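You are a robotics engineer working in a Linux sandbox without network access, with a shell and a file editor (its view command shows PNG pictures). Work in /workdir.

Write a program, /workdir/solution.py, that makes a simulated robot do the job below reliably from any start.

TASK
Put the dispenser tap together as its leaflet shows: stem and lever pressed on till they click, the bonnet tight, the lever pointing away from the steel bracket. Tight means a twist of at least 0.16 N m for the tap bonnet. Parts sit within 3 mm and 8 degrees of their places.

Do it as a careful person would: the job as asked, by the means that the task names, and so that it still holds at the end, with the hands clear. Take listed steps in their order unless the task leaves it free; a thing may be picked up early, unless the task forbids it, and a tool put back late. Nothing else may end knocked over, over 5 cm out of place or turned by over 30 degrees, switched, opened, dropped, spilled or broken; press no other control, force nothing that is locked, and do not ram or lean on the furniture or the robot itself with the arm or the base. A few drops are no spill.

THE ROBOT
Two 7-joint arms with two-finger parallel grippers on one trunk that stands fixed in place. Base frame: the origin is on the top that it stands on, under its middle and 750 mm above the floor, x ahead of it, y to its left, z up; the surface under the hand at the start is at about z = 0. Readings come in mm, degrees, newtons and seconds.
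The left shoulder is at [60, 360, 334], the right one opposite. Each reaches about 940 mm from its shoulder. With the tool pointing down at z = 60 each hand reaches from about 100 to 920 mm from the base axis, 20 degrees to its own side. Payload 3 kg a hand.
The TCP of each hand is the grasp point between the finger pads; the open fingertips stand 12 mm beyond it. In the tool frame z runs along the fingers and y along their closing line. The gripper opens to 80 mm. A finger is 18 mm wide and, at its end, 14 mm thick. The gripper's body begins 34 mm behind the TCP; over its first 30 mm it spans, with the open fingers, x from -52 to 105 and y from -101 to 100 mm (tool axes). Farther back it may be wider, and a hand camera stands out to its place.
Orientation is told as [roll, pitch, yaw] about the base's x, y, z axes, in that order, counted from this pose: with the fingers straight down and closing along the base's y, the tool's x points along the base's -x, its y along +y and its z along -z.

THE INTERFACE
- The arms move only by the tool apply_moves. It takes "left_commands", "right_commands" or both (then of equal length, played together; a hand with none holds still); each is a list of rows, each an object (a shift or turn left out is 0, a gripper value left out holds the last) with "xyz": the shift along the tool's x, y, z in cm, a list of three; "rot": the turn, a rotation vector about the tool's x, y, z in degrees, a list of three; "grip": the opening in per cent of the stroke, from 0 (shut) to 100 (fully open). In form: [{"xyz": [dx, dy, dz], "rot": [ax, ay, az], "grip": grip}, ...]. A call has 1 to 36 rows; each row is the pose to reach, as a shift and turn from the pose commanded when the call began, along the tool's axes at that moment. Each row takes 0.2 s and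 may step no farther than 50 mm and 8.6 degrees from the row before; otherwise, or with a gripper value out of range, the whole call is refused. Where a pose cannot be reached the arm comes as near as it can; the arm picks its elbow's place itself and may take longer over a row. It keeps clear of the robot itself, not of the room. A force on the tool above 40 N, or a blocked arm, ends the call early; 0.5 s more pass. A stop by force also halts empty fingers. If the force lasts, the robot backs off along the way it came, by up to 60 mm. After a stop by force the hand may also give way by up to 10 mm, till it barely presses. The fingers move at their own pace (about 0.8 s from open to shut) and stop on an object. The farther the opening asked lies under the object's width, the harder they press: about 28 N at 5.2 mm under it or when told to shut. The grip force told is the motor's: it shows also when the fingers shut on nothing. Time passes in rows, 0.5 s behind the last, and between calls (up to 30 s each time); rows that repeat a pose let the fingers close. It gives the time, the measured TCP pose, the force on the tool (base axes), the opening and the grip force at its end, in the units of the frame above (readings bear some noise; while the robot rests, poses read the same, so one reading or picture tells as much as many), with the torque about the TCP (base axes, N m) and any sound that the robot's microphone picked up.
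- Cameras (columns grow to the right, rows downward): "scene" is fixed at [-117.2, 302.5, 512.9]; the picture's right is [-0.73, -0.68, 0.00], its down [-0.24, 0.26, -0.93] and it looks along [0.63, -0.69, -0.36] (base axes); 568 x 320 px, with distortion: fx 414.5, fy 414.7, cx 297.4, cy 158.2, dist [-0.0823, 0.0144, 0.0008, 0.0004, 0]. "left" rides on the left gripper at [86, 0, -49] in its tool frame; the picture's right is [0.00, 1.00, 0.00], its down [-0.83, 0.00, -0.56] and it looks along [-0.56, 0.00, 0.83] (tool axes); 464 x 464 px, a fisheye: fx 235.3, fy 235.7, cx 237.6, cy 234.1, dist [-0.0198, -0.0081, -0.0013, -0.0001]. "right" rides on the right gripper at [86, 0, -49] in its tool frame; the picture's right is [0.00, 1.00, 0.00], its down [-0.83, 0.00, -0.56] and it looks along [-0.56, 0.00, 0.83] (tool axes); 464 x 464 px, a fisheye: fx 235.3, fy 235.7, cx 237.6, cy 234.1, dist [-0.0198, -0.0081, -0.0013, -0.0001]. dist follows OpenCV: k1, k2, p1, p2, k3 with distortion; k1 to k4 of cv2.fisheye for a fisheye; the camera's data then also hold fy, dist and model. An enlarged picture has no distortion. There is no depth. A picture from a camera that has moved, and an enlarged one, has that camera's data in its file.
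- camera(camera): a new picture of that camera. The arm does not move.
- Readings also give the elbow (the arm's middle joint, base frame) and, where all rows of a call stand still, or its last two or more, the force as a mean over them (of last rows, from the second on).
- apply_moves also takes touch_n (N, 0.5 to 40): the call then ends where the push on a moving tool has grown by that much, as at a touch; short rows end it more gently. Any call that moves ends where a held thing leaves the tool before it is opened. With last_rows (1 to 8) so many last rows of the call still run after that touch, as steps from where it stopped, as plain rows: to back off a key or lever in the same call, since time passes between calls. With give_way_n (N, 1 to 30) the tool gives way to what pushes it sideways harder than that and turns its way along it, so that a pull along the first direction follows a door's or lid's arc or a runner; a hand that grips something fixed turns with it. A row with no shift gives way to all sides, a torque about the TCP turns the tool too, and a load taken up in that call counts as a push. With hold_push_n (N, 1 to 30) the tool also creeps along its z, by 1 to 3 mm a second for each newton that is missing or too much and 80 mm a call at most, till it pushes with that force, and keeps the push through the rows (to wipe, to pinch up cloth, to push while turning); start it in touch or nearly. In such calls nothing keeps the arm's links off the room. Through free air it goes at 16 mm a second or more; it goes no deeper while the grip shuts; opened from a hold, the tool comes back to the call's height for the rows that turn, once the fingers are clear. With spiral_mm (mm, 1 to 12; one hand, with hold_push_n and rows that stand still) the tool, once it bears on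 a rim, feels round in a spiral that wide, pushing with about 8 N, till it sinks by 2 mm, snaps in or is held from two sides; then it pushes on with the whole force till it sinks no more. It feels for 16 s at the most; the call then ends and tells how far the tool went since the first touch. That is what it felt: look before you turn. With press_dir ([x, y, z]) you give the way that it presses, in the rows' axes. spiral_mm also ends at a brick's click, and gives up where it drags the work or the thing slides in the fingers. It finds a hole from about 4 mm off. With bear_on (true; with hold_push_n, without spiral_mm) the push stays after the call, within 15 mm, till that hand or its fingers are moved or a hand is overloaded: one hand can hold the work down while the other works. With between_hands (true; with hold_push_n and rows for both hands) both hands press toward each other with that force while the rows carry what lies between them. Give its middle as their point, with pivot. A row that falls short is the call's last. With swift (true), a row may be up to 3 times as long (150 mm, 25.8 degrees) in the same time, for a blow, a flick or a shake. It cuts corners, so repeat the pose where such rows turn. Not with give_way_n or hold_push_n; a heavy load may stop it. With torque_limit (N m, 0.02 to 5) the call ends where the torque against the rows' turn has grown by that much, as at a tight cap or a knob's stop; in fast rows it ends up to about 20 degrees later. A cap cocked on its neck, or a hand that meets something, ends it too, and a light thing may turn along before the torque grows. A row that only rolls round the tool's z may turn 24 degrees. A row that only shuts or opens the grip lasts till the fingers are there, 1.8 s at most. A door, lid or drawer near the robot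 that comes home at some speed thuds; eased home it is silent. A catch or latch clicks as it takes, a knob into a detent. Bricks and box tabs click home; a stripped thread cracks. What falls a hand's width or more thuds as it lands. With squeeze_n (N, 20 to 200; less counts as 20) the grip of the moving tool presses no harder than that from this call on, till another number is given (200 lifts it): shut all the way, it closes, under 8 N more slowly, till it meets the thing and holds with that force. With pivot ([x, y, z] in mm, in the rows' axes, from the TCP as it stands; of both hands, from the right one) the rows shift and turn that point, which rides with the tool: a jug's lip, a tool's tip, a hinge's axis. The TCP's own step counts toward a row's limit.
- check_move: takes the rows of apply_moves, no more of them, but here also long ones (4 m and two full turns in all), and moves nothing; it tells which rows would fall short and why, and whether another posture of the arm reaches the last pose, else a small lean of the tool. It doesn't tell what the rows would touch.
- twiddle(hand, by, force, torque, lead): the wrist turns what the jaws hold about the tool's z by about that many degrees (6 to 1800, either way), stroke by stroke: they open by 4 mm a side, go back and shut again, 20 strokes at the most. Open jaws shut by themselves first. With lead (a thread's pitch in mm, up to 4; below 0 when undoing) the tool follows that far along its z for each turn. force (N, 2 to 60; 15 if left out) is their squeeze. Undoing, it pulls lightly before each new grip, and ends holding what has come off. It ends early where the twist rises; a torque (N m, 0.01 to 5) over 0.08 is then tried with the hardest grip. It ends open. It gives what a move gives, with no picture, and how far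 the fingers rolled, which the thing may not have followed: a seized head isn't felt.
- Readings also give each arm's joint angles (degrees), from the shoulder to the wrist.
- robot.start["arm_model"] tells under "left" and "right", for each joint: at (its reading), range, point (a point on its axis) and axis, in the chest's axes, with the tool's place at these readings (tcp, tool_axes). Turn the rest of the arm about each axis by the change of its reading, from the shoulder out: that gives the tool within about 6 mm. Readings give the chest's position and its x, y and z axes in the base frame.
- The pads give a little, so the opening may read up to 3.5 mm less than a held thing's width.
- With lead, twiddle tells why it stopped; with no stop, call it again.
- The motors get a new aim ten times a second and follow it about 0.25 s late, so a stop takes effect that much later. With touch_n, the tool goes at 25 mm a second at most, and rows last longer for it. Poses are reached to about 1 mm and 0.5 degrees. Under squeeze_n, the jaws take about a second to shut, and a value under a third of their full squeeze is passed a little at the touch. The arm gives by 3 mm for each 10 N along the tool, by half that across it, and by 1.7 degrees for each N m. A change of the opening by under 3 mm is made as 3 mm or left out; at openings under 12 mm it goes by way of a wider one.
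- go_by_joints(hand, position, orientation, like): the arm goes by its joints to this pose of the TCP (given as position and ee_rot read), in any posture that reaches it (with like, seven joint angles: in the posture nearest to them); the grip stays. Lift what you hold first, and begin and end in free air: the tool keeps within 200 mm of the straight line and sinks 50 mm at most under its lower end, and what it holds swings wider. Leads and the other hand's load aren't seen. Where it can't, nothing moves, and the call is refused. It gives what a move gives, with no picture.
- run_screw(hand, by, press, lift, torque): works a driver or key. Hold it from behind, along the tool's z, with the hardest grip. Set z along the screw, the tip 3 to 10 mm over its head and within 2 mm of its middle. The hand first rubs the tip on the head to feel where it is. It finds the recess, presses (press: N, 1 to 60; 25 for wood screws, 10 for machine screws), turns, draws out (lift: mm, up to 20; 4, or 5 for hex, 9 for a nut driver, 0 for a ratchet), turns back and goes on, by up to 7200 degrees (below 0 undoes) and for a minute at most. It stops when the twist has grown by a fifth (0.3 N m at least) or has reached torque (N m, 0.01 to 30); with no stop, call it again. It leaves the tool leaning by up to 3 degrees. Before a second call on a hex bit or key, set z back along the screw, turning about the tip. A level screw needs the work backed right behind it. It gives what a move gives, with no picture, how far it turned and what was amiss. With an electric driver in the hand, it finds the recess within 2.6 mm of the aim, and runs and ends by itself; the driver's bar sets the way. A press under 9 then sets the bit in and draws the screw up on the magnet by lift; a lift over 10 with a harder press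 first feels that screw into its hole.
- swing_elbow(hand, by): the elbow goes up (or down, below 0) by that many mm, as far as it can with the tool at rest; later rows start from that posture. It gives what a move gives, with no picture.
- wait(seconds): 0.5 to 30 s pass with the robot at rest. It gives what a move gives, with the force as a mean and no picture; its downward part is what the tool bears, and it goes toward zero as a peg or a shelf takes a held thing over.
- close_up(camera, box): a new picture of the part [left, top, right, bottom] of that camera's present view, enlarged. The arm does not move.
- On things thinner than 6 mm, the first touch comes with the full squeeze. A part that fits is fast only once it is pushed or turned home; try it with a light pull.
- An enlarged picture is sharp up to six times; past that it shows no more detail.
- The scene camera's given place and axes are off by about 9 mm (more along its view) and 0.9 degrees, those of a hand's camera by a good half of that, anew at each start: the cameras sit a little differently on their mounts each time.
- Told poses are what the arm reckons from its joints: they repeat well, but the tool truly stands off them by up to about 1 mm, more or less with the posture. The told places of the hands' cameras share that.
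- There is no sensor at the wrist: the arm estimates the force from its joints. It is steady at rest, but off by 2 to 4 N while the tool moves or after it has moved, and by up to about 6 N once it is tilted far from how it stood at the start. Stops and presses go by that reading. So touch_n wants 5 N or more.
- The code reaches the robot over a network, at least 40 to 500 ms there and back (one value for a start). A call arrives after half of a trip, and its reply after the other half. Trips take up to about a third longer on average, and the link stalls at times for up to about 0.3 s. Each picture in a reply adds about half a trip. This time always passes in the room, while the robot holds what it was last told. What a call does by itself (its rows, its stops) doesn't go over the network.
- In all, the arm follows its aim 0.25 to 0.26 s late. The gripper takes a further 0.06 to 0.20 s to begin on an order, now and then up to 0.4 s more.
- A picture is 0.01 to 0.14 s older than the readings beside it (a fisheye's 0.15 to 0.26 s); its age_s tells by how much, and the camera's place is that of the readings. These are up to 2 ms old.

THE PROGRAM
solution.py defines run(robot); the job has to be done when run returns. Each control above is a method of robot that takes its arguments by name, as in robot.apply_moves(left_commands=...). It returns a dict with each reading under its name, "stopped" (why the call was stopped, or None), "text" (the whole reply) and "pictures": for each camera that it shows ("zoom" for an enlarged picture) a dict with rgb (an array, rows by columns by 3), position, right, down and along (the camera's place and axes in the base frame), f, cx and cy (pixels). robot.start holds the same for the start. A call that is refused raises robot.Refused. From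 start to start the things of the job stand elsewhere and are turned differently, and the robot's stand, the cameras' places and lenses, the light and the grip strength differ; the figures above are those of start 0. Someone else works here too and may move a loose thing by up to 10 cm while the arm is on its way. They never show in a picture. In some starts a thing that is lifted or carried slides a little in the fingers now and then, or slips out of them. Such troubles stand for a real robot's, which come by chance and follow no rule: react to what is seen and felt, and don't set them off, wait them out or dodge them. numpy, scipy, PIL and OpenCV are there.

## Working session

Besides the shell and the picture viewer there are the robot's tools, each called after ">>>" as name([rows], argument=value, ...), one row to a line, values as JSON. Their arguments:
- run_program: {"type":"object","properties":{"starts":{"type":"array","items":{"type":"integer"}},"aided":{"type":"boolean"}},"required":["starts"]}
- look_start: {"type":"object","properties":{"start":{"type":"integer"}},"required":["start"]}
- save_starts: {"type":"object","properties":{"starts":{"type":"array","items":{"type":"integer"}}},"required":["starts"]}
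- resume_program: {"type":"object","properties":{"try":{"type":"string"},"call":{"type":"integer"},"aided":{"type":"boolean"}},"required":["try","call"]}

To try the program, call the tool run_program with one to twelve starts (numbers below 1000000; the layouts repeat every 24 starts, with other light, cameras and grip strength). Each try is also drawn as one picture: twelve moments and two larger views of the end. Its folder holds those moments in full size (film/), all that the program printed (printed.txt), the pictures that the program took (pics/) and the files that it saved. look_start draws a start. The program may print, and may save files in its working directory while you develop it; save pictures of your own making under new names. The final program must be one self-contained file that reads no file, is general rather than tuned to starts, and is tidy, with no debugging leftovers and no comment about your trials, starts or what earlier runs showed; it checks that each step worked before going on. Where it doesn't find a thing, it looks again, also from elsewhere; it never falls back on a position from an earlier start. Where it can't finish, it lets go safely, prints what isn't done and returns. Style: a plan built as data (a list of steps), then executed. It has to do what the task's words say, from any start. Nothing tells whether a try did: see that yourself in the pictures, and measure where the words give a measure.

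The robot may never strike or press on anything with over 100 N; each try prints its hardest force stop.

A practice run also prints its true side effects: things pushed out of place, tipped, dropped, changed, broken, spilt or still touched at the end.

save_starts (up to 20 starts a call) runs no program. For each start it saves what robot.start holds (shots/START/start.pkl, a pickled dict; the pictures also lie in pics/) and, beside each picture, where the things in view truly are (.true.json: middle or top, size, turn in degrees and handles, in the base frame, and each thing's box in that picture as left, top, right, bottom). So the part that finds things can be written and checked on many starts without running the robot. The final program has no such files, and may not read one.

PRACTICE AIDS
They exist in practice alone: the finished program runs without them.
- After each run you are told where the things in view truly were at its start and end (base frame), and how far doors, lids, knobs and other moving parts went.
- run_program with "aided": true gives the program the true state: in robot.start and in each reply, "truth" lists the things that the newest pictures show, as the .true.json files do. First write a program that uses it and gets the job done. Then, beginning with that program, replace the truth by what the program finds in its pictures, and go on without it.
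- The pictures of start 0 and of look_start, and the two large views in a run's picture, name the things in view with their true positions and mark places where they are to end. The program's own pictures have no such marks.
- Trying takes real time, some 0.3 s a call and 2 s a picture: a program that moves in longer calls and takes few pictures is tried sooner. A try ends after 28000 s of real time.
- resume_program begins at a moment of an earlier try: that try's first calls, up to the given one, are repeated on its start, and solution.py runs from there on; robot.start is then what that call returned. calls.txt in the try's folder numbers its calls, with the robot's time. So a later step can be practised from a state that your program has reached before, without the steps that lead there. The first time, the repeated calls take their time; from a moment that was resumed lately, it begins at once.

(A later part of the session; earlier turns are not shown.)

```bash
cd /workdir && cat src/k_hand.py src/l_job.py
```

```text
# ---------------------------------------------------------------- looking, picking and placing

# Anything may lie on the table, so the hand travels above this.
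CLUTTER = Solid([box((-400, 1400), (-1400, 900), (-200, 28))])
# Where to try for a hole that was missed: along the camera's line of sight, and across it.
HOPS = ((0, 0), (1.5, 0), (-1.5, 0), (3, 0), (-3, 0), (0.8, 1.4), (-0.8, -1.4), (0.8, -1.4), (-0.8, 1.4))
TOUCH, PRESS_HELD, PRESS_ON_TOP = 4.5, 24, 28
THREAD_PITCH, STROKE, TIGHT = 1.5, 120, 0.16


class Worker:
    """The right arm with its camera, its picture of the table and what it holds."""

    def __init__(self, robot):
        self.robot, self.arm, self.world = robot, Arm(robot), World()
        self.eye = Eye(robot, self.arm)
        self.part, self.grip, self.taken_upright, self.reach = None, None, None, None
        self.spoilt, self.doubted, self.clicked, self.maybe_in_tap = [], [], set(), set()
        self.stations, self.tap_sightings, self.chance = itertools.cycle(STATIONS), 0, np.random.default_rng(0)

    # -- getting about

    def planner(self, part):
        return Planner(self.world, part, self.arm.joints, self.spoilt)

    def held(self):
        """The pose of the part in the hand."""
        return self.arm.tool @ inverse(self.grip.tool)

    def check_hold(self):
        part, grip = self.part, self.grip
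        if part is None:
            return
        low, high = (3, 80) if grip.rough else (max(grip.width - 4.5 - (part.soft or 0), 3), grip.width + 2.5)
        if self.arm.squeeze < 1 or not low < self.arm.opening < high:
            self.part = None
            raise Failed(f"the {part.name} is not in the fingers")

    def rise(self):
        """Takes the hand back up the way that it came down."""
        reach, self.reach = self.reach, None
        for _ in range(0 if reach is None else 3):
            left = reach.hover - reach.height_of(self.arm.tool)
            if left > 4:
                self.arm.move(nudged(self.arm.tool, reach.way * left), 6)

    def travel(self, joints, opening=None):
        """Takes the arm to a posture by a way that is clear, and plans anew if it strays from that."""
        self.rise()
        self.check_hold()
        arm = self.arm
        if opening is not None:
            arm.open(opening)
        load = np.zeros((0, 3)) if self.part is None else carry(inverse(self.grip.tool), self.part.skin)
        for _ in range(6):
            for posture in route(self.world.solids() + [CLUTTER], arm.joints, joints, arm.opening, load, self.chance):
                try:
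                    arm.take_posture(posture)
                finally:
                    self.check_hold()
                if posture is joints:
                    return
                if abs(arm.joints - posture).max() > 15:
                    break
        raise Failed("the arm does not keep to its way")

    def come_over(self, reach):
        """Brings the hand to where the reach begins; a reach that it cannot get to stays spoilt."""
        if reach is None:
            raise Failed("the hand has no room to work there")
        self.spoilt.append(reach.goal)
        self.travel(reach.joints, reach.opening if self.part is None else None)
        self.arm.move(reach.above(reach.hover))
        self.reach = reach
        self.spoilt.pop()

    def let_go(self):
        self.arm.open(max(self.reach.opening, self.arm.opening + 6))
        self.part = None
        self.rise()

    def park_left_hand(self):
        reply = self.robot.wait(seconds=0.5)
        way = tool_axes(*reply["left_ee_rot"])[2] * (LEFT_PARKING[2] - reply["left_position"][2]) / 10
        self.robot.apply_moves(left_commands=[{"xyz": (way * share).tolist()} for share in np.linspace(0.125, 1, 8)])
        reply = self.robot.go_by_joints(hand="left", position=list(LEFT_PARKING), orientation=[0, 0, 0])
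        if np.linalg.norm(np.subtract(reply["left_position"], LEFT_PARKING)) > 30:
            raise Failed("the left hand did not get there")

    # -- looking

    def stand_at(self, station):
        found = postures(aimed(*station))
        found = found[(abs(found[:, 0]) < 90) & (abs(found[:, 2]) < 90)]
        joints = found[abs(link_frames(found)[:, 3, 1, 3] - SHOULDER[1] - 20).argmin()]
        self.travel(joints) if self.world.fixed else self.arm.take_posture(joints)

    def pictures_from(self, station):
        self.stand_at(station)
        return self.eye.wide(), [self.eye.patch(middle, TILE_HALF) for middle in TILES]

    def pads_view(self):
        side = self.arm.opening / 2 + 10
        return self.eye.close(carry(self.arm.tool, box((-9, 9), (-side, side), (-6, 12))), 6)

    def first_survey(self):
        """Finds the tap and, with its help, the true seat of the camera; then all else."""
        def mapped():
            for view in pads + [view for wide, tiles in pictures for view in [wide, *tiles]]:
                view.set_mount(self.eye.mount)
            return [Station(*p) for p in pictures]

        pads, pictures = [], []
        for opening in (30, 80):
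            self.arm.open(opening)
            pads.append(self.pads_view())
        for station in next(self.stations):
            pictures.append(self.pictures_from(station))
            pads.append(self.pads_view())
        if self.eye.place_by_pads(pads) < 0.35:
            raise Failed("the fingers do not show as they should")
        self.eye.mount, self.world.tap = calibrate(self.eye.mount, *self.world.find_tap(mapped()), pads)
        self.world.read(mapped())

    def seek(self, part):
        """Surveys the table anew, from one set of standpoints after another, till the part's place is known."""
        for _ in STATIONS:
            if part not in self.world.places:
                self.rise()
                self.arm.open(80)
                self.world.read([Station(*self.pictures_from(station)) for station in next(self.stations)])
        if part not in self.world.places:
            self.maybe_in_tap.add(part)
            raise Failed(f"the {part.name} is not to be seen")

    def view_of(self, points, border, but):
        view = self.eye.close(points, border)
        view.blockers += self.world.blockers(but)
        return view

    def look_closely(self, part):
        """Corrects a lying part's pose by a close picture, unless it is hidden; forgets the pose if it is not there."""
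        frame = self.world.places.pop(part)
        middle, points = carry(frame, part.middle), carry(frame, part.skin)
        view = self.view_of(points, 14, part)
        if view.shows(points).mean() > 0.4:
            found, support = locate_closely(part, view, frame, self.world.levels(middle))
            if support < 0.48:
                self.world.missed[part].append(middle)
                raise Failed(f"the {part.name} is not where it was")
            frame = part.unspun(found, frame)
        self.world.places[part] = frame

    def look_at_held(self, lifted=True):
        """Measures how the part sits in the fingers; gives how far that is from what was thought, and the picture.

        If a lifted part cannot be made out, its grip counts as a rough one, so that it is laid down and taken anew.
        """
        part, tool, before = self.part, self.arm.tool, self.held()
        points = carry(before, part.skin)
        if np.linalg.norm(before[:2, 3] - self.world.tap[:2, 3]) < 15 and before[2, 3] < part.brink + 12:
            points = np.vstack([points, carry(self.world.tap, lathe((14, 55), (14, RIM)))])
        view = self.view_of(points, 10, part)
        frame, support = fit_held(part, view, before, self.grip, lifted)
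        seen = support > part.sure - 0.15
        frame = frame if seen else before
        self.grip = self.grip.like(inverse(frame) @ tool)
        view.blockers = [view.blockers[0], (part.shape, frame)]
        if lifted and not seen and self.grip.firm and self.doubted.count(part) < 2:
            self.doubted.append(part)
            self.grip.firm, self.grip.rough = False, True
            return np.inf, view
        return abs(difference(before, frame) / (1, 1, 1, 2, 2, 2)).max(), view

    def tap_in(self, view):
        """The tap's pose as this close picture has it; the mean of all such becomes the pose to go by."""
        world = self.world
        view.blockers += [(part.shape, frame) for part, frame in world.parts()]
        frame, support = fit(TAP, [view], world.tap, springs(1, 1, 0.3, 0.02, 0.02, 0.1), [2.5, 2, 1.3, 1, 0.7, 0.5])
        if support < 0.3:
            return world.tap
        self.tap_sightings += 1
        world.tap = shifted(world.tap, (frame - world.tap)[:3, 3] / (self.tap_sightings + 0.5))
        return frame

    def look_in_tap(self, part):
        """The part's height in the tap, or None if it is not seen to sit straight there from either of two sides."""
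        world, tap, views = self.world, self.world.tap, []
        world.places.pop(part, None)
        self.maybe_in_tap.add(part)
        planner = Planner(world, part, self.arm.joints, [])
        for _ in range(2):
            world.seated[part] = part.landing
            try:
                self.come_over(planner.from_above(max(part.brink, part.landing + part.top) + 4, 50)[1])
                planner.spoilt += [spun(self.reach.goal, by) for by in range(-60, 61, 15)]
                view = self.eye.close(carry(tap, lathe((16, 55), (16, 100), (16 if part.round else 42, 100))), 6)
                view.set_mount(inverse(view.tool) @ tap @ inverse(self.tap_in(view)) @ view.camera)
            finally:
                del world.seated[part]
            view.blockers[1:] = [(BORE, tap)] + [(other.shape, frame) for other, frame in world.parts()]
            views.append(view)
            frame = fit_in_tap(part, views, tap)
            if frame is not None:
                off = difference(part.unspun(spun(tap, 180), frame), frame)
                straight = max(abs(off[:2])) < 2.5 + part.play / 2 and max(abs(off[3:])) < 6
                if straight and off[2] < part.landing + 2 + part.play:
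                    world.seated[part] = off[2]
                    return off[2]
        self.maybe_in_tap.discard(part)
        if frame is not None:
            world.places[part] = frame
        return None

    # -- handling the parts

    def pick_up(self, part):
        """Comes down on the part, following it by close pictures, grips it and lifts it."""
        arm, world = self.arm, self.world
        self.seek(part)
        world.taken_from[part].append(world.places[part])
        plan = self.planner(part).best_pick(world.places[part])[1]
        if plan is None:
            del world.places[part]
            raise Failed(f"the hand has no room round the {part.name}")
        planned, grip, reach = plan
        world.places[part], goal = planned, reach.goal
        self.come_over(reach)
        for lower in (False, True):
            if lower:
                arm.move(reach.above(22))
            self.look_closely(part)
            middle, change = carry(planned, part.middle), difference(planned, world.places[part])
            shift = carry(world.places[part], part.middle) - middle
            if np.linalg.norm(shift) > 4 or np.linalg.norm(change[3:]) > 9:
                return
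            reach.goal = shifted(pivoted(goal, middle, turn(Z * change[5])), shift)
        frame = world.places.pop(part)
        self.clicked.discard(part)
        self.spoilt.append(reach.goal)
        if not arm.approach(reach.goal) and reach.height_of(arm.tool) > 2.5:
            raise Failed(f"a finger met something beside the {part.name}")
        arm.open(0 if part.soft is None else grip.width - part.soft)
        point, closing = carry(frame, grip.point), arm.tool[:3, 1]
        frame = pivoted(frame, point, swing((frame @ grip.tool)[:3, 1], closing))
        frame = shifted(frame, closing * ((arm.tool[:3, 3] - point) @ closing))
        self.part, self.grip, self.taken_upright = part, grip.like(inverse(frame) @ arm.tool), arm.tool[2, :3]
        try:
            self.check_hold()
        except Failed:
            arm.open(reach.opening)
            raise
        self.look_at_held(lifted=False)
        self.rise()
        self.check_hold()
        self.spoilt.pop()

    def lay_down(self, plan):
        """Sets the held part down as planned or, with no plan, in a roomy place as it was taken."""
        part = self.part
        plan = plan or self.planner(part).putting_back(self.grip, self.taken_upright)[1]
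        self.come_over(plan)
        self.look_at_held()
        self.arm.move(plan.above(22))
        lowest = carry(plan.goal @ inverse(self.grip.tool), part.skin)[:, 2].min()
        self.arm.approach(shifted(plan.goal, Z * max(0.5 - lowest, -1)))
        self.check_hold()
        self.world.places[part] = settled(part, self.held())
        self.let_go()

    def bring(self, part):
        """Brings the part over the tap in a grip that lets it go in, laying it down to grip it anew where need be."""
        for _ in range(12):
            if self.part is None:
                self.pick_up(part)
                continue
            planner = self.planner(part)
            cost, reach = planner.fitting(self.grip)
            other_cost, other = NOTHING if cost < FAIR + REGRIP else planner.setting_down(self.grip)
            if reach is None or other_cost < cost:
                self.lay_down(other)
                continue
            self.come_over(reach)
            if self.look_at_held()[0] < 2:
                return
        raise Failed(f"no good grip on the {part.name} came about")

    def correct_by_touch(self, part, sight):
        """Where a part has come down beside its hole, its height tells how far along the camera's sight it truly is.

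        Gives whether its place in the fingers had to be corrected.
        """
        off = 0 if part.shelf is None else self.held()[2, 3] - part.shelf
        if abs(off) < 1.8:
            return False
        way = Z + 40 * sight * sight[2]
        self.grip = self.grip.like(inverse(shifted(self.held(), -off * way / way[2])) @ self.arm.tool)
        return True

    def feel_in(self, part):
        """Lowers the held part into the tap, trying round about if it comes down beside its hole.

        If that fails, its grip counts as a rough one.
        """
        arm, world, hops = self.arm, self.world, list(HOPS)

        def tool_for(height, place):
            return part.unspun(pose(place + height * Z, world.in_tap(0)[:3, :3]), self.held()) @ self.grip.tool

        lift = (self.reach.goal @ inverse(self.grip.tool))[2, 3] - part.landing
        lift = min(lift + 1.5, part.fall) if lift > 0.5 else 0
        for _ in HOPS:
            along, across = hops.pop(0)
            arm.move(tool_for(part.brink + 14, world.tap[:3, 3]), 6)
            arm.move(tool_for(part.brink + 9, world.tap[:3, 3]))
            self.check_hold()
            moved, view = self.look_at_held()
            if moved > 4:
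                raise Failed(f"the {part.name} has slid in the fingers")
            sight = unit(self.held()[:3, 3] - view.eye)
            ahead = unit(sight * (1, 1, 0))
            place = self.tap_in(view)[:3, 3] * (1, 1, 0) + along * ahead + across * np.cross(Z, ahead)
            arm.approach(tool_for(part.brink + 1.5, place), (0.6, 1))
            arm.sink(self.held()[2, 3] - part.landing - lift, TOUCH, 1.5)
            self.check_hold()
            if self.held()[2, 3] < part.entered:
                return
            if self.correct_by_touch(part, sight):
                hops = list(HOPS)
            arm.move(shifted(arm.tool, Z * (part.brink + 5 - self.held()[2, 3])), 4)
        self.grip.firm, self.grip.rough = False, True
        raise Failed(f"the {part.name} does not go in")

    def press(self, part, force, depth):
        """Pushes down till the part clicks, and a little more; gives the push that was reached."""
        clicks = self.arm.clicks
        push = self.arm.sink(depth, force, 0.8)
        if self.arm.clicks > clicks:
            self.clicked.add(part)
            self.arm.move(shifted(self.arm.aim, -0.5 * Z))
        self.arm.relax()
        return push

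    def put_in(self, part):
        if self.part is None and part in self.maybe_in_tap and self.look_in_tap(part) is not None:
            return
        self.bring(part)
        self.maybe_in_tap.add(part)
        clicks = self.arm.clicks
        self.feel_in(part)
        if self.arm.clicks > clicks:
            self.clicked.add(part)
        elif part.clicks:
            self.press(part, PRESS_HELD, 6)
        else:
            self.arm.relax()
        if part.clicks and part not in self.clicked:
            self.look_at_held()
            if self.held()[2, 3] > part.landing + 3 or angle(self.held()[:3, 2], Z) > 7:
                raise Failed(f"the {part.name} does not go down into its place")
        self.let_go()
        if self.look_in_tap(part) is None:
            raise Failed(f"the {part.name} does not sit in the tap")

    def press_home(self, part):
        """Presses on top of the part with a fingertip, if it has not clicked in the grip."""
        if part in self.clicked:
            return
        if part not in self.world.seated:
            self.put_in(part)
            return self.press_home(part)
        top = part.landing + part.top
        reach = self.planner(part).from_above(top, 0, 7.5)[1]
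        self.come_over(reach)
        self.arm.open(0)
        self.arm.approach(reach.above(4))
        push = self.press(part, PRESS_ON_TOP, 9)
        height = self.look_in_tap(part)
        if height is None or part not in self.clicked and (push < PRESS_ON_TOP or height > part.seat + 1):
            raise Failed(f"the {part.name} did not click")

    def roll(self, degrees, lead, **options):
        """Rolls the hand about its axis, following a thread of that pitch; gives how far it got."""
        start = self.arm.tool
        goal = spun(shifted(self.arm.aim, -Z * lead * degrees / 360), degrees)
        self.arm.move(goal, turn_step=12 if lead else 20, **options)
        return -difference(start, self.arm.tool)[5]

    def twist(self, step):
        """Rolls on in small steps; gives the mean twist that the arm reads."""
        twists = []
        for _ in range(8):
            self.roll(step, 0)
            twists.append(self.arm.torque[2])
        return np.mean(twists[2:])

    def screw_down(self, part):
        """Turns the part, stroke by stroke, till twice in a row the fingers slip on it at a twist that counts as tight.

        What the arm reads with open fingers is taken off the twist.
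        """
        arm, world = self.arm, self.world
        if part not in world.seated:
            self.put_in(part)
        height = world.seated[part]
        self.come_over(self.planner(part).turning(height + 3, 46, STROKE)[1])
        start = self.reach.goal
        arm.move(self.reach.above(20))
        if not arm.approach(start):
            raise Failed(f"a finger met something beside the {part.name}")
        stiff, idle = 0, 0.0
        for _ in range(28):
            arm.open(0)
            if abs(arm.opening - 35.5) > 2.5:
                arm.open(self.reach.opening)
                raise Failed(f"the {part.name} is not in the fingers")
            began, turned, twist = arm.tool[:3, 3], 0, -np.inf
            while turned < STROKE - 30 and twist - idle < TIGHT:
                turned += max(self.roll(STROKE - 20 - turned, THREAD_PITCH, torque_limit=0.2), 5)
                if arm.stopped or height < part.seat + 0.5:
                    twist, turned = self.twist(3), turned + 24
            height = max(height - turned * THREAD_PITCH / 360, part.seat)
            start = pose((*(began + arm.tool[:3, 3])[:2] / 2, height + 15), start[:3, :3])
            arm.open(self.reach.opening)
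            if twist > -np.inf:
                idle = self.twist(-3)
            stiff = stiff + 1 if twist - idle > TIGHT + 0.02 else 0
            if stiff == 2:
                height = self.look_in_tap(part)
                if height is None or height > part.seat + 1.1:
                    raise Failed(f"the {part.name} is stiff but not down")
                return
            arm.move(start, turn_step=20)
        self.look_in_tap(part)
        raise Failed(f"the {part.name} does not get tight")

    def withdraw(self):
        """Lays down what is still held and takes the hand up and away."""
        if self.part is not None:
            self.lay_down(None)
        self.stand_at(STATIONS[0][0])


# ---------------------------------------------------------------- the job

PLAN = (
    ("move the left hand out of the way", Worker.park_left_hand),
    ("find the tap and its parts", Worker.first_survey),
    ("put the seal cup into the body", Worker.put_in, CUP),
    ("put the stem into the seal cup", Worker.put_in, STEM),
    ("press the stem till it clicks", Worker.press_home, STEM),
    ("put the spring over the stem", Worker.put_in, SPRING),
    ("put the bonnet on the body", Worker.put_in, BONNET),
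    ("screw the bonnet tight", Worker.screw_down, BONNET),
    ("put the lever on the stem, pointing away from the bracket", Worker.put_in, LEVER),
    ("press the lever till it clicks", Worker.press_home, LEVER),
)
LAST_STEP = ("take the hand away", Worker.withdraw)
ATTEMPTS = 14


def carry_out(worker, aim, action, *things):
    """Tries a step till it works or the attempts are spent; tells which. No trouble ends the program."""
    for _ in range(ATTEMPTS):
        try:
            action(worker, *things)
            return True
        except Exception as trouble:
            print(f"While trying to {aim}: {trouble}")
    return False


def run(robot):
    worker = Worker(robot)
    left = list(itertools.dropwhile(lambda step: carry_out(worker, *step), PLAN))
    if not carry_out(worker, *LAST_STEP):
        left.append(LAST_STEP)
    print("Not done: " + "; ".join(step[0] for step in left) if left else "The tap is assembled.")
```

>>> resume_program(try="045_start149", call=696, aided=true)

```text
start 149: the program ran to its end; ended at 1451 s after 228 calls; force stops 0; side effects: none; picture: runs/049_start149/film.png
truly, at the start (base frame, mm): seal cup middle [221.0, -234.0, 10.0], turned 31.0 degrees; tap spring middle [404.0, -395.0, 20.0], turned -43.0 degrees; valve stem middle [460.0, -273.0, 6.0], turned -112.0 degrees; tap bonnet middle [336.0, -285.0, 10.0], turned 108.0 degrees; blue tap lever middle [253.0, -473.0, 6.0], turned 115.0 degrees; tap parts board middle [348.0, -395.0, 13.0], turned -90.0 degrees; mill spindle middle [403.0, 5.0, 68.0], turned -90.0 degrees; dispenser tap leaflet middle [607.0, -305.0, 133.0], turned -90.0 degrees; spring collar middle [403.0, 59.0, 18.0], turned -90.0 degrees; mill spring middle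 [403.0, 113.0, 20.0], turned -90.0 degrees; domed nut middle [346.0, 2.0, 23.0], turned -90.0 degrees; thumb nut middle [346.0, 56.0, 21.0], turned -90.0 degrees; grind ring middle [406.0, 167.0, 21.0], turned -90.0 degrees; hand mill leaflet middle [642.0, 330.0, 133.0], turned -90.0 degrees
truly, at the end (base frame, mm): valve stem middle [338.0, -215.0, 77.0], turned -125.0 degrees; tap bonnet middle [338.0, -215.0, 73.0], turned 65.0 degrees; blue tap lever middle [323.0, -215.0, 93.0], turned -90.0 degrees; tap parts board middle [348.0, -395.0, 13.0], turned -90.0 degrees; dispenser tap leaflet middle [607.0, -305.0, 133.0], turned -90.0 degrees; hand mill leaflet middle [642.0, 330.0, 133.0], turned -90.0 degrees; mill spindle middle [403.0, 5.0, 68.0], turned -90.0 degrees; domed nut middle [346.0, 2.0, 23.0], turned -90.0 degrees; crank knob middle [290.0, 30.0, 29.0], turned -90.0 degrees; mill case middle [333.0, 300.0, 69.0], turned -90.0 degrees; grind ring middle [406.0, 167.0, 21.0], turned -90.0 degrees; mill spring middle [403.0, 113.0, 20.0], turned -90.0 degrees; thumb nut middle [346.0, 56.0, 21.0], turned -90.0 degrees; cone burr middle [342.0, 165.0, 23.0], turned -90.0 degrees; spring collar middle [403.0, 59.0, 18.0], turned -90.0 degrees; thumb nut middle [346.0, 109.0, 21.0], turned -90.0 degrees
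The tap is assembled.
```

```bash
cd /workdir && grep -vE "^#" runs/049_start149/log.txt | cut -c1-220 | grep -vE "^  o[0-9]+ (held|look)" | head -80
```

```text
STEP put the lever on the stem, pointing away from the bracket call 0 cpu 1
SURVEY tap [ 337.  -214.3   -0.2] board [ 347.5 -394.1    0.2] 
    lever mid [278.2 -96.9  10.9] tilt 90.1 az 39 yaw -50.9 TRUE [279.0, -97.0, 10.0] tilt 90
PICK lever cost 92 point [15.5  0.  14. ] w 48.9  pitch -100 lean 10 goal [281.3 -94.5  16.8] open 58.9 q [-10.  16.  44. 159. -93.   9.  85.] 17s
LAYPLAN lever mid [ 220.  -154.3   11.6] tilt 100.8 az -148 yaw 122.3 up [0.03, -0.98, -0.19] rest 2 lean 0 pitch -101 firm False False
LAY_DOWN call 48
LET_GO call 59
PICK lever cost 57 point [15.5  0.  14. ] w 48.9  pitch 70 lean 20 goal [ 214.7 -157.5   16.5] open 58.9 q [  52.    3.   -5.  166. -149.    9. -196.] 3s
LAYPLAN lever mid [ 220.  -109.3   12.4] tilt 25.1 az 154 yaw 60.4 up [0.03, -0.42, 0.91] rest 0 lean 45 pitch 70 firm False False
LAY_DOWN call 77
While trying to put the lever on the stem, pointing away from the bracket: the lever is not in the fingers
SURVEY tap [ 337.  -214.3   -0.2] board [ 347.2 -394.6   -0.2] 
    lever mid [240.1 -56.2   9.1] tilt 180.0 az 16 yaw -157.3 TRUE [242.0, -57.0, 9.0] tilt 179
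PICK lever cost 127 point [15.5  0.  14. ] w 48.9  pitch -135 lean 45 goal [240.3 -56.9  14.4] open 53.9 q [-22.  31.  66. 156. 101.  16.   4.] 7s
LAYPLAN lever mid [ 220.  -154.3   12.5] tilt 103.2 az -50 yaw -140.0 up [-0.0, -0.97, -0.23] rest 2 lean 32 pitch -135 firm False False
LAY_DOWN call 125
While trying to put the lever on the stem, pointing away from the bracket: the lever is not in the fingers
SURVEY tap [ 337.  -214.3   -0.2] board [ 347.3 -394.3    0.2] 
    lever mid [ 206.6 -148.5    6. ] tilt 22.0 az -115 yaw -115.3 TRUE [209.0, -149.0, 6.0] tilt 22
PICK lever cost 6 point [ 0.  0. 10.] w 17.9  pitch 20 lean 2 goal [ 212.5 -136.1   18.7] open 27.9 q [  31.   16.   34.  151.  145.  -16. -147.] 0s
REFUSED go_by_joints it found no way there; nothing moved [-19.8 -11.1  64.5 156.1  79.1  28.1 -57.9]
FEEL_IN call 196
  tap [ 337.7 -215.    -0.1] by [ 0.7 -0.7  0.2] sight [ 0.4  0.  -0.9]
SUNK push 2.5 held at [ 338.5 -214.8   85.4]
PRESS call 210
SUNK push 9.7 held at [ 338.5 -214.7   84.2]
LET_GO call 217
  tap [ 337.7 -215.     0.2] by [ 0.3 -0.3  0.4] sight [ 0.4  0.2 -0.9]
  o16 INTAP lever [-0.   0.1 84.5] tilt 0.5 yaw -179.8 sup 0.82 TRUE [323.0, -215.0, 93.0] tilt 0
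STEP press the lever till it clicks call 223 cpu 179
STEP take the hand away call 223 cpu 179
END call 225 cpu 179
```

```bash
cd /workdir && cut -c1-230 runs/049_start149/log.txt | sed -n 8,125p
```

```text
#7 t1127 go   [ 436.2 -261.8  326.4] [15,-21,16,144,-37,73,-32] F [-0.9  2.7 -2.4] -0.05 op 80.0 0  dev 1  
#8 t1128 go   [ 338.  -243.6  313.4] [11,-19,18,140,-6,94,7] F [-0.3  1.  -1.6] 0.05 op 80.0 0  dev 0  
#16 t1131 go   [ 323.4 -382.5  323.5] [-11,-36,7,151,1,88,15] F [-0.6  1.3 -0.4] -0.13 op 80.0 0  dev 0  
#24 t1133 go   [ 395.7 -378.7  326.2] [9,-12,-13,131,1,98,5] F [-0.8  1.   0.2] -0.04 op 80.0 0  dev 1  
#25 t1135 go   [ 468.3 -384.8  302.8] [31,12,-35,111,0,109,-5] F [-1.3  0.  -1.5] -0.1 op 80.0 0  dev 0  
SURVEY tap [ 337.  -214.3   -0.2] board [ 347.5 -394.1    0.2] 
    lever mid [278.2 -96.9  10.9] tilt 90.1 az 39 yaw -50.9 TRUE [279.0, -97.0, 10.0] tilt 90
PICK lever cost 92 point [15.5  0.  14. ] w 48.9  pitch -100 lean 10 goal [281.3 -94.5  16.8] open 58.9 q [-10.  16.  44. 159. -93.   9.  85.] 17s
#33 t1167 ap 2  [ 468.2 -384.9  302.8]  F [-1.3  0.  -1.6] -0.1 op 59.0 0   
#34 t1170 go   [ 472.7 -324.1  187.7] [14,6,2,134,-28,72,32] F [-0.8  2.2 -0.9] 0.05 op 59.0 0  dev 1  
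#35 t1172 go   [ 413.6 -151.9   90. ] [-2,10,32,151,-64,28,50] F [-1.1  1.5 -2.3] -0.15 op 59.0 0  dev 2  
#36 t1173 go   [ 401.8 -133.1  102.3] [-16,9,42,153,-96,15,60] F [-0.9  2.1 -2.8] -0.18 op 59.0 0  dev 1  
#37 t1175 go   [ 353.3 -146.1  104.9] [-28,8,51,154,-129,3,73] F [-1.   1.6 -2.2] -0.16 op 59.0 0  dev 1  
#38 t1176 go   [275.5 -99.3  61.2] [-9,15,43,159,-93,9,85] F [-2.6  0.2 -1.5] -0.13 op 59.0 0  dev 1  
#39 t1177 ap 2  [275.4 -99.4  61.2]  F [-2.6  0.1 -1.4] -0.12 op 59.0 0   
  o0 look lever mid [279.7 -96.9   9.6] tilt 89.9 az 39 yaw -50.9 sup 0.75 TRUE [279.0, -97.0, 10.0] tilt 90
#41 t1183 ap 5  [279.6 -96.9  37.1]  F [-1.3  0.8  0.2] -0.1 op 59.0 0   
  o1 look lever mid [278.9 -97.6  10.7] tilt 91.0 az 40 yaw -50.1 sup 0.77 TRUE [279.0, -97.0, 10.0] tilt 90
#43 t1189 ap 5 tou=7 [280.9 -95.8  26.8]  F [-1.5  2.4 -0.5] -0.04 op 59.0 0   
#44 t1190 ap 4 tou=7 [281.5 -96.1  20.7]  F [-1.8  1.1  0. ] -0.11 op 59.0 0   
#45 t1191 ap 3 tou=7 [282.  -94.2  16.8]  F [-0.7  0.7  1.2] -0.1 op 59.0 0   
#46 t1193 ap 2  [282.  -94.2  16.8]  F [-0.8  0.6  1.3] -0.11 op 48.5 25   
  o2 held lever mid [278.7 -96.9  11.4] tilt 91.3 az 40 yaw -50.0 sup 0.85 point [ 0.2 -0.1  5.6] moved [-0.4 -0.1 -0.6] [ 1.9  0.3 -0. ] TRUE [279.0, -97.0, 11.0] tilt 91
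#48 t1196 ap 9  [276.1 -99.6  60.7]  F [-1.2  0.6  0. ] -0.24 op 48.5 25   
LAYPLAN lever mid [ 220.  -154.3   11.6] tilt 100.8 az -148 yaw 122.3 up [0.03, -0.98, -0.19] rest 2 lean 0 pitch -101 firm False False
LAY_DOWN call 48
#49 t1200 go   [285.2 -92.3  78.3] [29,7,8,159,-95,5,43] F [-1.7  1.9  0.5] -0.24 op 48.5 24  dev 1  
#50 t1202 go   [ 269.5 -113.5   69.6] [26,10,7,157,-116,-3,30] F [-1.5  0.6  0. ] -0.1 op 48.5 26  dev 3  
#51 t1203 go   [  68.7 -118.6   70.9] [37,16,13,164,-116,-18,43] F [-2.   0.2 -0.1] -0.07 op 48.5 25  dev 2  
#52 t1205 go   [ 226.1 -143.9   63.6] [47,15,-11,152,-139,-16,6] F [-2.9  0.5  0.1] -0.24 op 48.5 25  dev 3  
#53 t1206 go   [ 215.9 -157.6   61.7] [72,16,-26,151,-155,-16,-10] F [-0.7  1.   0.4] -0.12 op 48.5 25  dev 6  
#54 t1207 ap 2  [ 215.7 -157.4   61.7]  F [-0.7  1.   0.4] -0.12 op 48.5 25   
  o3 held lever mid [ 220.  -154.7   57. ] tilt 100.8 az -148 yaw 122.1 sup 0.84 point [ 0.2 -0.1  5.6] moved [-0. -0.  0.] [ 0.  -0.1  0.2] TRUE [220.0, -155.0, 56.0] tilt 100
#56 t1210 ap 4  [ 215.5 -156.9   38.3]  F [-1.   2.7 -0.9] -0.14 op 48.5 25   
#57 t1211 ap 5 tou=7 [ 215.9 -156.9   27.6]  F [-1.2  2.6  0. ] -0.13 op 48.5 25   
#58 t1212 ap 4 tou=7 [ 215.3 -157.2   21. ]  F [-0.8  1.6 -0.6] -0.14 op 48.5 25   
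#59 t1214 ap 3 tou=7 [ 216.4 -156.5   17.4]  F [-1.3 -0.1 -0.4] -0.27 op 48.5 26   
LET_GO call 59
#60 t1215 ap 2  [ 215.8 -157.1   16.2]  F [-2.   1.2  0.6] -0.28 op 59.5 0   
#61 t1217 ap 9  [ 215.6 -157.    61. ]  F [-0.7  1.4 -2.2] -0.16 op 59.5 0   
PICK lever cost 57 point [15.5  0.  14. ] w 48.9  pitch 70 lean 20 goal [ 214.7 -157.5   16.5] open 58.9 q [  52.    3.   -5.  166. -149.    9. -196.] 3s
#62 t1221 ap 2  [ 215.7 -157.1   60.9]  F [-0.7  1.3 -2.1] -0.16 op 59.5 0   
#63 t1223 go   [ 186.6 -146.1   58.4] [63,12,-15,156,-150,-10,-51] F [-1.3  1.8 -1.9] -0.19 op 59.5 0  dev 10  
#64 t1224 go   [ 191.4 -122.9   79.3] [54,6,-10,159,-135,-8,-94] F [-1.9  1.  -1.1] -0.23 op 59.5 0  dev 1  
#65 t1227 go   [ 227.5 -103.5  122.6] [30,-6,10,164,-118,-5,-164] F [-2.5 -1.8 -2.6] -0.2 op 59.5 0  dev 2  
#66 t1228 go   [ 253.4 -110.6  137.7] [16,-11,22,167,-110,-3,-198] F [-1.9  1.9 -1. ] -0.16 op 59.5 0  dev 2  
#67 t1230 go   [ 214.7 -158.    61.6] [52,3,-5,166,-150,9,-195] F [-1.   1.1 -0.7] -0.19 op 59.5 0  dev 1  
#68 t1231 ap 2  [ 214.7 -158.1   61.6]  F [-1.   0.9 -0.7] -0.18 op 59.5 0   
  o4 look lever mid [ 223.  -152.8   10.8] tilt 90.7 az -149 yaw 120.7 sup 0.77 TRUE [223.0, -153.0, 10.0] tilt 90
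#70 t1237 ap 4  [ 216.5 -156.6   38.2]  F [-1.   1.2  0. ] -0.14 op 59.5 0   
  o5 look lever mid [ 223.  -152.7   10.8] tilt 90.6 az -150 yaw 120.2 sup 0.90 TRUE [223.0, -153.0, 10.0] tilt 90
#72 t1238 ap 5 tou=7 [ 217.2 -155.9   27.8]  F [-1.8  0.7  0.6] -0.13 op 59.5 0   
#73 t1240 ap 4 tou=7 [ 216.5 -156.4   20.5]  F [-1.7  1.2 -0.8] -0.18 op 59.5 0   
#74 t1241 ap 3 tou=7 [ 217.1 -155.9   16.8]  F [-2.   2.2 -0.1] -0.15 op 59.5 0   
#75 t1243 ap 2  [ 217.1 -155.9   16.8]  F [-2.1  2.3  0.1] -0.15 op 48.2 25   
  o6 held lever mid [ 223.1 -152.6   10.8] tilt 90.2 az -150 yaw 120.4 sup 0.79 point [ 0.3 -0.2  6.3] moved [-0.1 -0.2  0. ] [-3.6  0.4  1.1] TRUE [223.0, -153.0, 10.0] tilt 90
#77 t1246 ap 9  [ 217.  -155.7   61.6]  F [-3.3  0.9 -0.6] -0.26 op 48.2 25   
LAYPLAN lever mid [ 220.  -109.3   12.4] tilt 25.1 az 154 yaw 60.4 up [0.03, -0.42, 0.91] rest 0 lean 45 pitch 70 firm False False
LAY_DOWN call 77
#78 t1253 go   [222.9 -83.7 136.2] [54,-13,0,168,-126,13,-166] F [-1.4  0.8 -1.2] -0.08 op 48.2 25  dev 2  
#79 t1255 go   [260.6 -81.1 130.7] [52,-9,-1,166,-101,19,-141] F [-0.9  2.2 -1.2] -0.24 op 48.2 25  dev 1  
#80 t1256 go   [286.6 -74.6 168.3] [53,-15,0,166,-74,26,-126] F [-3.3  1.  -1.4] -0.19 op 48.2 25  dev 3  
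#81 t1257 go   [289.  -80.7 197. ] [58,-21,-3,165,-47,34,-110] F [-2.8  3.4 -2.9] -0.34 op 48.2 25  dev 1  
#82 t1259 go   [ 278.1 -124.2  160. ] [54,-16,-4,164,-20,41,-78] F [-1.6 -0.3 -2.8] -0.05 op 0.0 20  dev 10 STOP stopped : the held thing left the tool; the commanded pose is now the  heard: thud
While trying to put the lever on the stem, pointing away from the bracket: the lever is not in the fingers
#83 t1261 ap 2  [ 278.  -124.1  159.8]  F [-1.7 -0.4 -2.7] -0.06 op 79.8 0   
#84 t1263 go   [ 341.1 -154.3  187.5] [20,-8,23,149,-13,61,-44] F [-0.9  1.  -1.6] -0.13 op 79.8 0  dev 1  
#85 t1265 go   [ 403.6 -178.2  307.1] [-47,5,74,120,1,101,22] F [-1.2  0.7 -0.7] -0.13 op 79.8 0  dev 4  
#93 t1268 go   [ 360.  -260.1  304.2] [-24,-18,42,136,3,95,14] F [-0.3  1.5  0.6] -0.11 op 79.8 0  dev 1  
#94 t1270 go   [ 303.1 -305.3  334.1] [2,-42,9,153,5,89,7] F [-1.   2.   0.8] -0.15 op 79.8 0  dev 0  
#102 t1272 go   [ 360.2 -351.5  327.6] [-22,-24,26,140,0,94,8] F [-1.4  0.4 -2. ] -0.14 op 79.8 0  dev 2  
#103 t1273 go   [ 411.8 -400.3  309.9] [-46,-8,43,128,-3,98,7] F [-1.6  1.3  0.5] -0.04 op 79.8 0  dev 3  
SURVEY tap [ 337.  -214.3   -0.2] board [ 347.2 -394.6   -0.2] 
    lever mid [240.1 -56.2   9.1] tilt 180.0 az 16 yaw -157.3 TRUE [242.0, -57.0, 9.0] tilt 179
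PICK lever cost 127 point [15.5  0.  14. ] w 48.9  pitch -135 lean 45 goal [240.3 -56.9  14.4] open 53.9 q [-22.  31.  66. 156. 101.  16.   4.] 7s
#111 t1305 ap 2  [ 411.9 -400.3  309.8]  F [-1.1  1.   1.3] -0.05 op 53.8 0   
#112 t1308 go   [449.1 -95.7 156.7] [-33,12,58,144,61,38,3] F [-0.9  1.5  1.2] 0.01 op 53.8 0  dev 0  
#113 t1309 go   [365.1 -95.4  85.1] [-25,20,64,152,93,10,2] F [-2.4  1.   0.9] -0.1 op 53.8 0  dev 2  
#114 t1310 go   [240.  -56.6  56.6] [-21,30,65,157,101,17,6] F [-0.2  0.7  1.4] -0.06 op 53.8 0  dev 1  
#115 t1311 ap 2  [240.5 -56.9  56.5]  F [-0.3  0.7  1.5] -0.07 op 53.8 0   
  o7 look lever mid [242.  -56.7   9.1] tilt 179.8 az 23 yaw -157.4 sup 0.79 TRUE [242.0, -57.0, 9.0] tilt 179
#117 t1316 ap 4  [242.2 -57.4  35.9]  F [-1.6 -0.8  1.1] -0.15 op 53.8 0   
  o8 look lever mid [242.1 -56.6   9.1] tilt 179.7 az 21 yaw -157.4 sup 0.82 TRUE [242.0, -57.0, 9.0] tilt 179
#119 t1318 ap 5 tou=7 [242.1 -57.3  25.7]  F [-3.  -1.   0.8] -0.26 op 53.8 0   
#120 t1320 ap 4 tou=7 [243.  -57.4  18.7]  F [-1.4  0.3  1. ] -0.13 op 53.8 0   
#121 t1321 ap 3 tou=7 [242.  -57.8  15.2] [-12,38,53,151,108,16,-9] F [-1.9  1.9  0.8] -0.08 op 53.8 1  STOP stopped in row 3 : the force on the tool changed by as much as was ask 
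#122 t1322 ap 2 tou=7 [242.4 -57.5  15.2]  F [-4.  -0.1  4. ] -0.14 op 53.2 0   
#123 t1323 ap 2  [242.5 -57.5  15.1]  F [-2.4  1.2  6. ] -0.12 op 48.2 25   
  o9 held lever mid [242.  -56.5   9. ] tilt 178.5 az 30 yaw -157.1 sup 0.80 point [-7.  -0.   8.6] moved [ 0.1 -0.   0.1] [-0.8  0.2 -1.2] TRUE [242.0, -56.0, 9.0] tilt 179
#125 t1327 ap 9  [242.2 -57.6  56.5]  F [-3.6  1.3  2.6] -0.31 op 48.2 25   
LAYPLAN lever mid [ 220.  -154.3   12.5] tilt 103.2 az -50 yaw -140.0 up [-0.0, -0.97, -0.23] rest 2 lean 32 pitch -135 firm False False
LAY_DOWN call 125
#126 t1338 go   [201.6 -70.4  65.1] [-6,13,53,166,123,39,13] F [-1.9  0.6  1.4] -0.05 op 48.2 24  dev 1  
#127 t1340 go   [ 529.3 -231.3  286.6] [-18,-13,23,147,81,49,-26] F [-2.8  1.3 -0.7] -0.29 op 48.2 25  dev 1  
#128 t1342 go   [541.5  -1.1 450.7] [-6,-9,34,120,55,50,-52] F [-2.9 -0.5 -0.2] -0.16 op 48.2 24  dev 3  
#129 t1344 go   [306.  -19.2 183.2] [-47,18,95,144,-5,49,-124] F [-1.8 -0.4  0.7] -0.06 op 48.2 25  dev 4  
#130 t1346 go   [234.6 -36.  209.6] [-66,30,124,156,-34,50,-161] F [-2.1  2.1  1.4] -0.19 op 48.2 25  dev 5  
#131 t1347 go   [243.7 -65.6 190.9] [-69,28,126,158,-37,52,-166] F [-2.   2.2 -2. ] -0.03 op 48.2 25  dev 5  
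#132 t1348 go   [ 223.3 -138.6  127.3] [-73,18,134,168,-54,52,-192] F [-2.4  3.2 -1. ] -0.03 op 48.2 25  dev 6  
#133 t1350 go   [ 216.4 -146.4   62.2] [-70,-4,134,166,-46,34,-195] F [-1.9  2.4 -1.4] -0.11 op 48.2 25  dev 9  
#134 t1351 go   [ 217.  -149.5   59.9] [-70,-5,134,166,-47,34,-199] F [-1.4  1.2 -2. ] 0.0 op 48.2 25  dev 11  
#135 t1352 ap 2  [ 216.7 -149.6   59.9]  F [-1.7  1.9 -2.1] 0.01 op 48.2 25   
  o10 held lever mid [ 220.1 -154.    57.2] tilt 102.9 az -50 yaw -140.0 sup 0.77 point [-6.8 -0.   8.8] moved [0.2 0.  0.1] [-0.3 -0.3  0.3] TRUE [220.0, -154.0, 57.0] tilt 103
#137 t1354 ap 4  [ 216.3 -149.7   36.9] [-74,-13,139,165,-47,28,-198] F [-0.9  2.5 -1.6] -0.28 op 23.2 0  STOP stopped in row 4 : the held thing left the tool; the commanded pose is 
#138 t1355 ap 5 tou=7 [ 216.2 -150.2   34.4] [-74,-14,140,165,-46,28,-198] F [-1.6  2.6 -0.8] -0.21 op 0.0 18  STOP stopped in row 3 : the force on the tool changed by as much as was ask 
#139 t1356 ap 4 tou=7 [ 216.1 -150.1   34. ] [-74,-14,139,165,-46,27,-198] F [-0.8  2.4 -0.5] -0.27 op 0.0 18  STOP stopped in row 2 : the force on the tool changed by as much as was ask 
While trying to put the lever on the stem, pointing away from the bracket: the lever is not in the fingers
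#140 t1358 ap 6  [ 216.2 -149.6   59.5]  F [-1.4  1.7 -1.5] -0.2 op 0.0 18   
#141 t1359 ap 2  [ 216.2 -149.6   59.4]  F [-1.4  1.6 -1.5] -0.19 op 80.0 0   
#142 t1363 go   [ 253.6 -192.9   82.2] [-40,-10,103,166,-40,44,-172] F [-1.8  2.1 -0.7] -0.13 op 80.0 0  dev 1  
#143 t1365 go   [ 275.2 -215.   126.8] [-10,-13,71,165,-34,55,-145] F [-1.4  1.4 -1.8] -0.13 op 80.0 0  dev 1  
#144 t1366 go   [ 267.8 -218.2  170.9] [21,-18,37,165,-26,64,-120] F [-0.1  2.4 -2.3] -0.18 op 80.0 0  dev 1  
#145 t1368 go   [ 296.6 -220.9  214. ] [16,-19,32,156,-19,74,-78] F [-1.4  4.9 -1.4] -0.03 op 80.0 0  dev 0  
#146 t1370 go   [ 320.  -229.4  261.3] [14,-19,24,148,-13,84,-35] F [-2.1  3.3 -1.5] -0.04 op 80.0 0  dev 0  
#147 t1372 go   [ 337.9 -243.3  313.3] [10,-19,18,140,-6,94,7] F [-1.3  0.3 -1.2] -0.03 op 80.0 0  dev 0  
#155 t1374 go   [ 323.3 -382.6  323.2] [-11,-36,7,151,1,88,15] F [-1.1  1.1  0. ] -0.27 op 80.0 0  dev 1  
#163 t1376 go   [ 396.2 -378.6  325.1] [9,-12,-13,131,1,98,5] F [-1.8  2.1  1.6] 0.04 op 80.0 0  dev 1  
#164 t1378 go   [ 468.3 -384.9  302.7] [31,12,-35,111,0,109,-5] F [-0.4  0.7  1.3] -0.05 op 80.0 0  dev 1  
```

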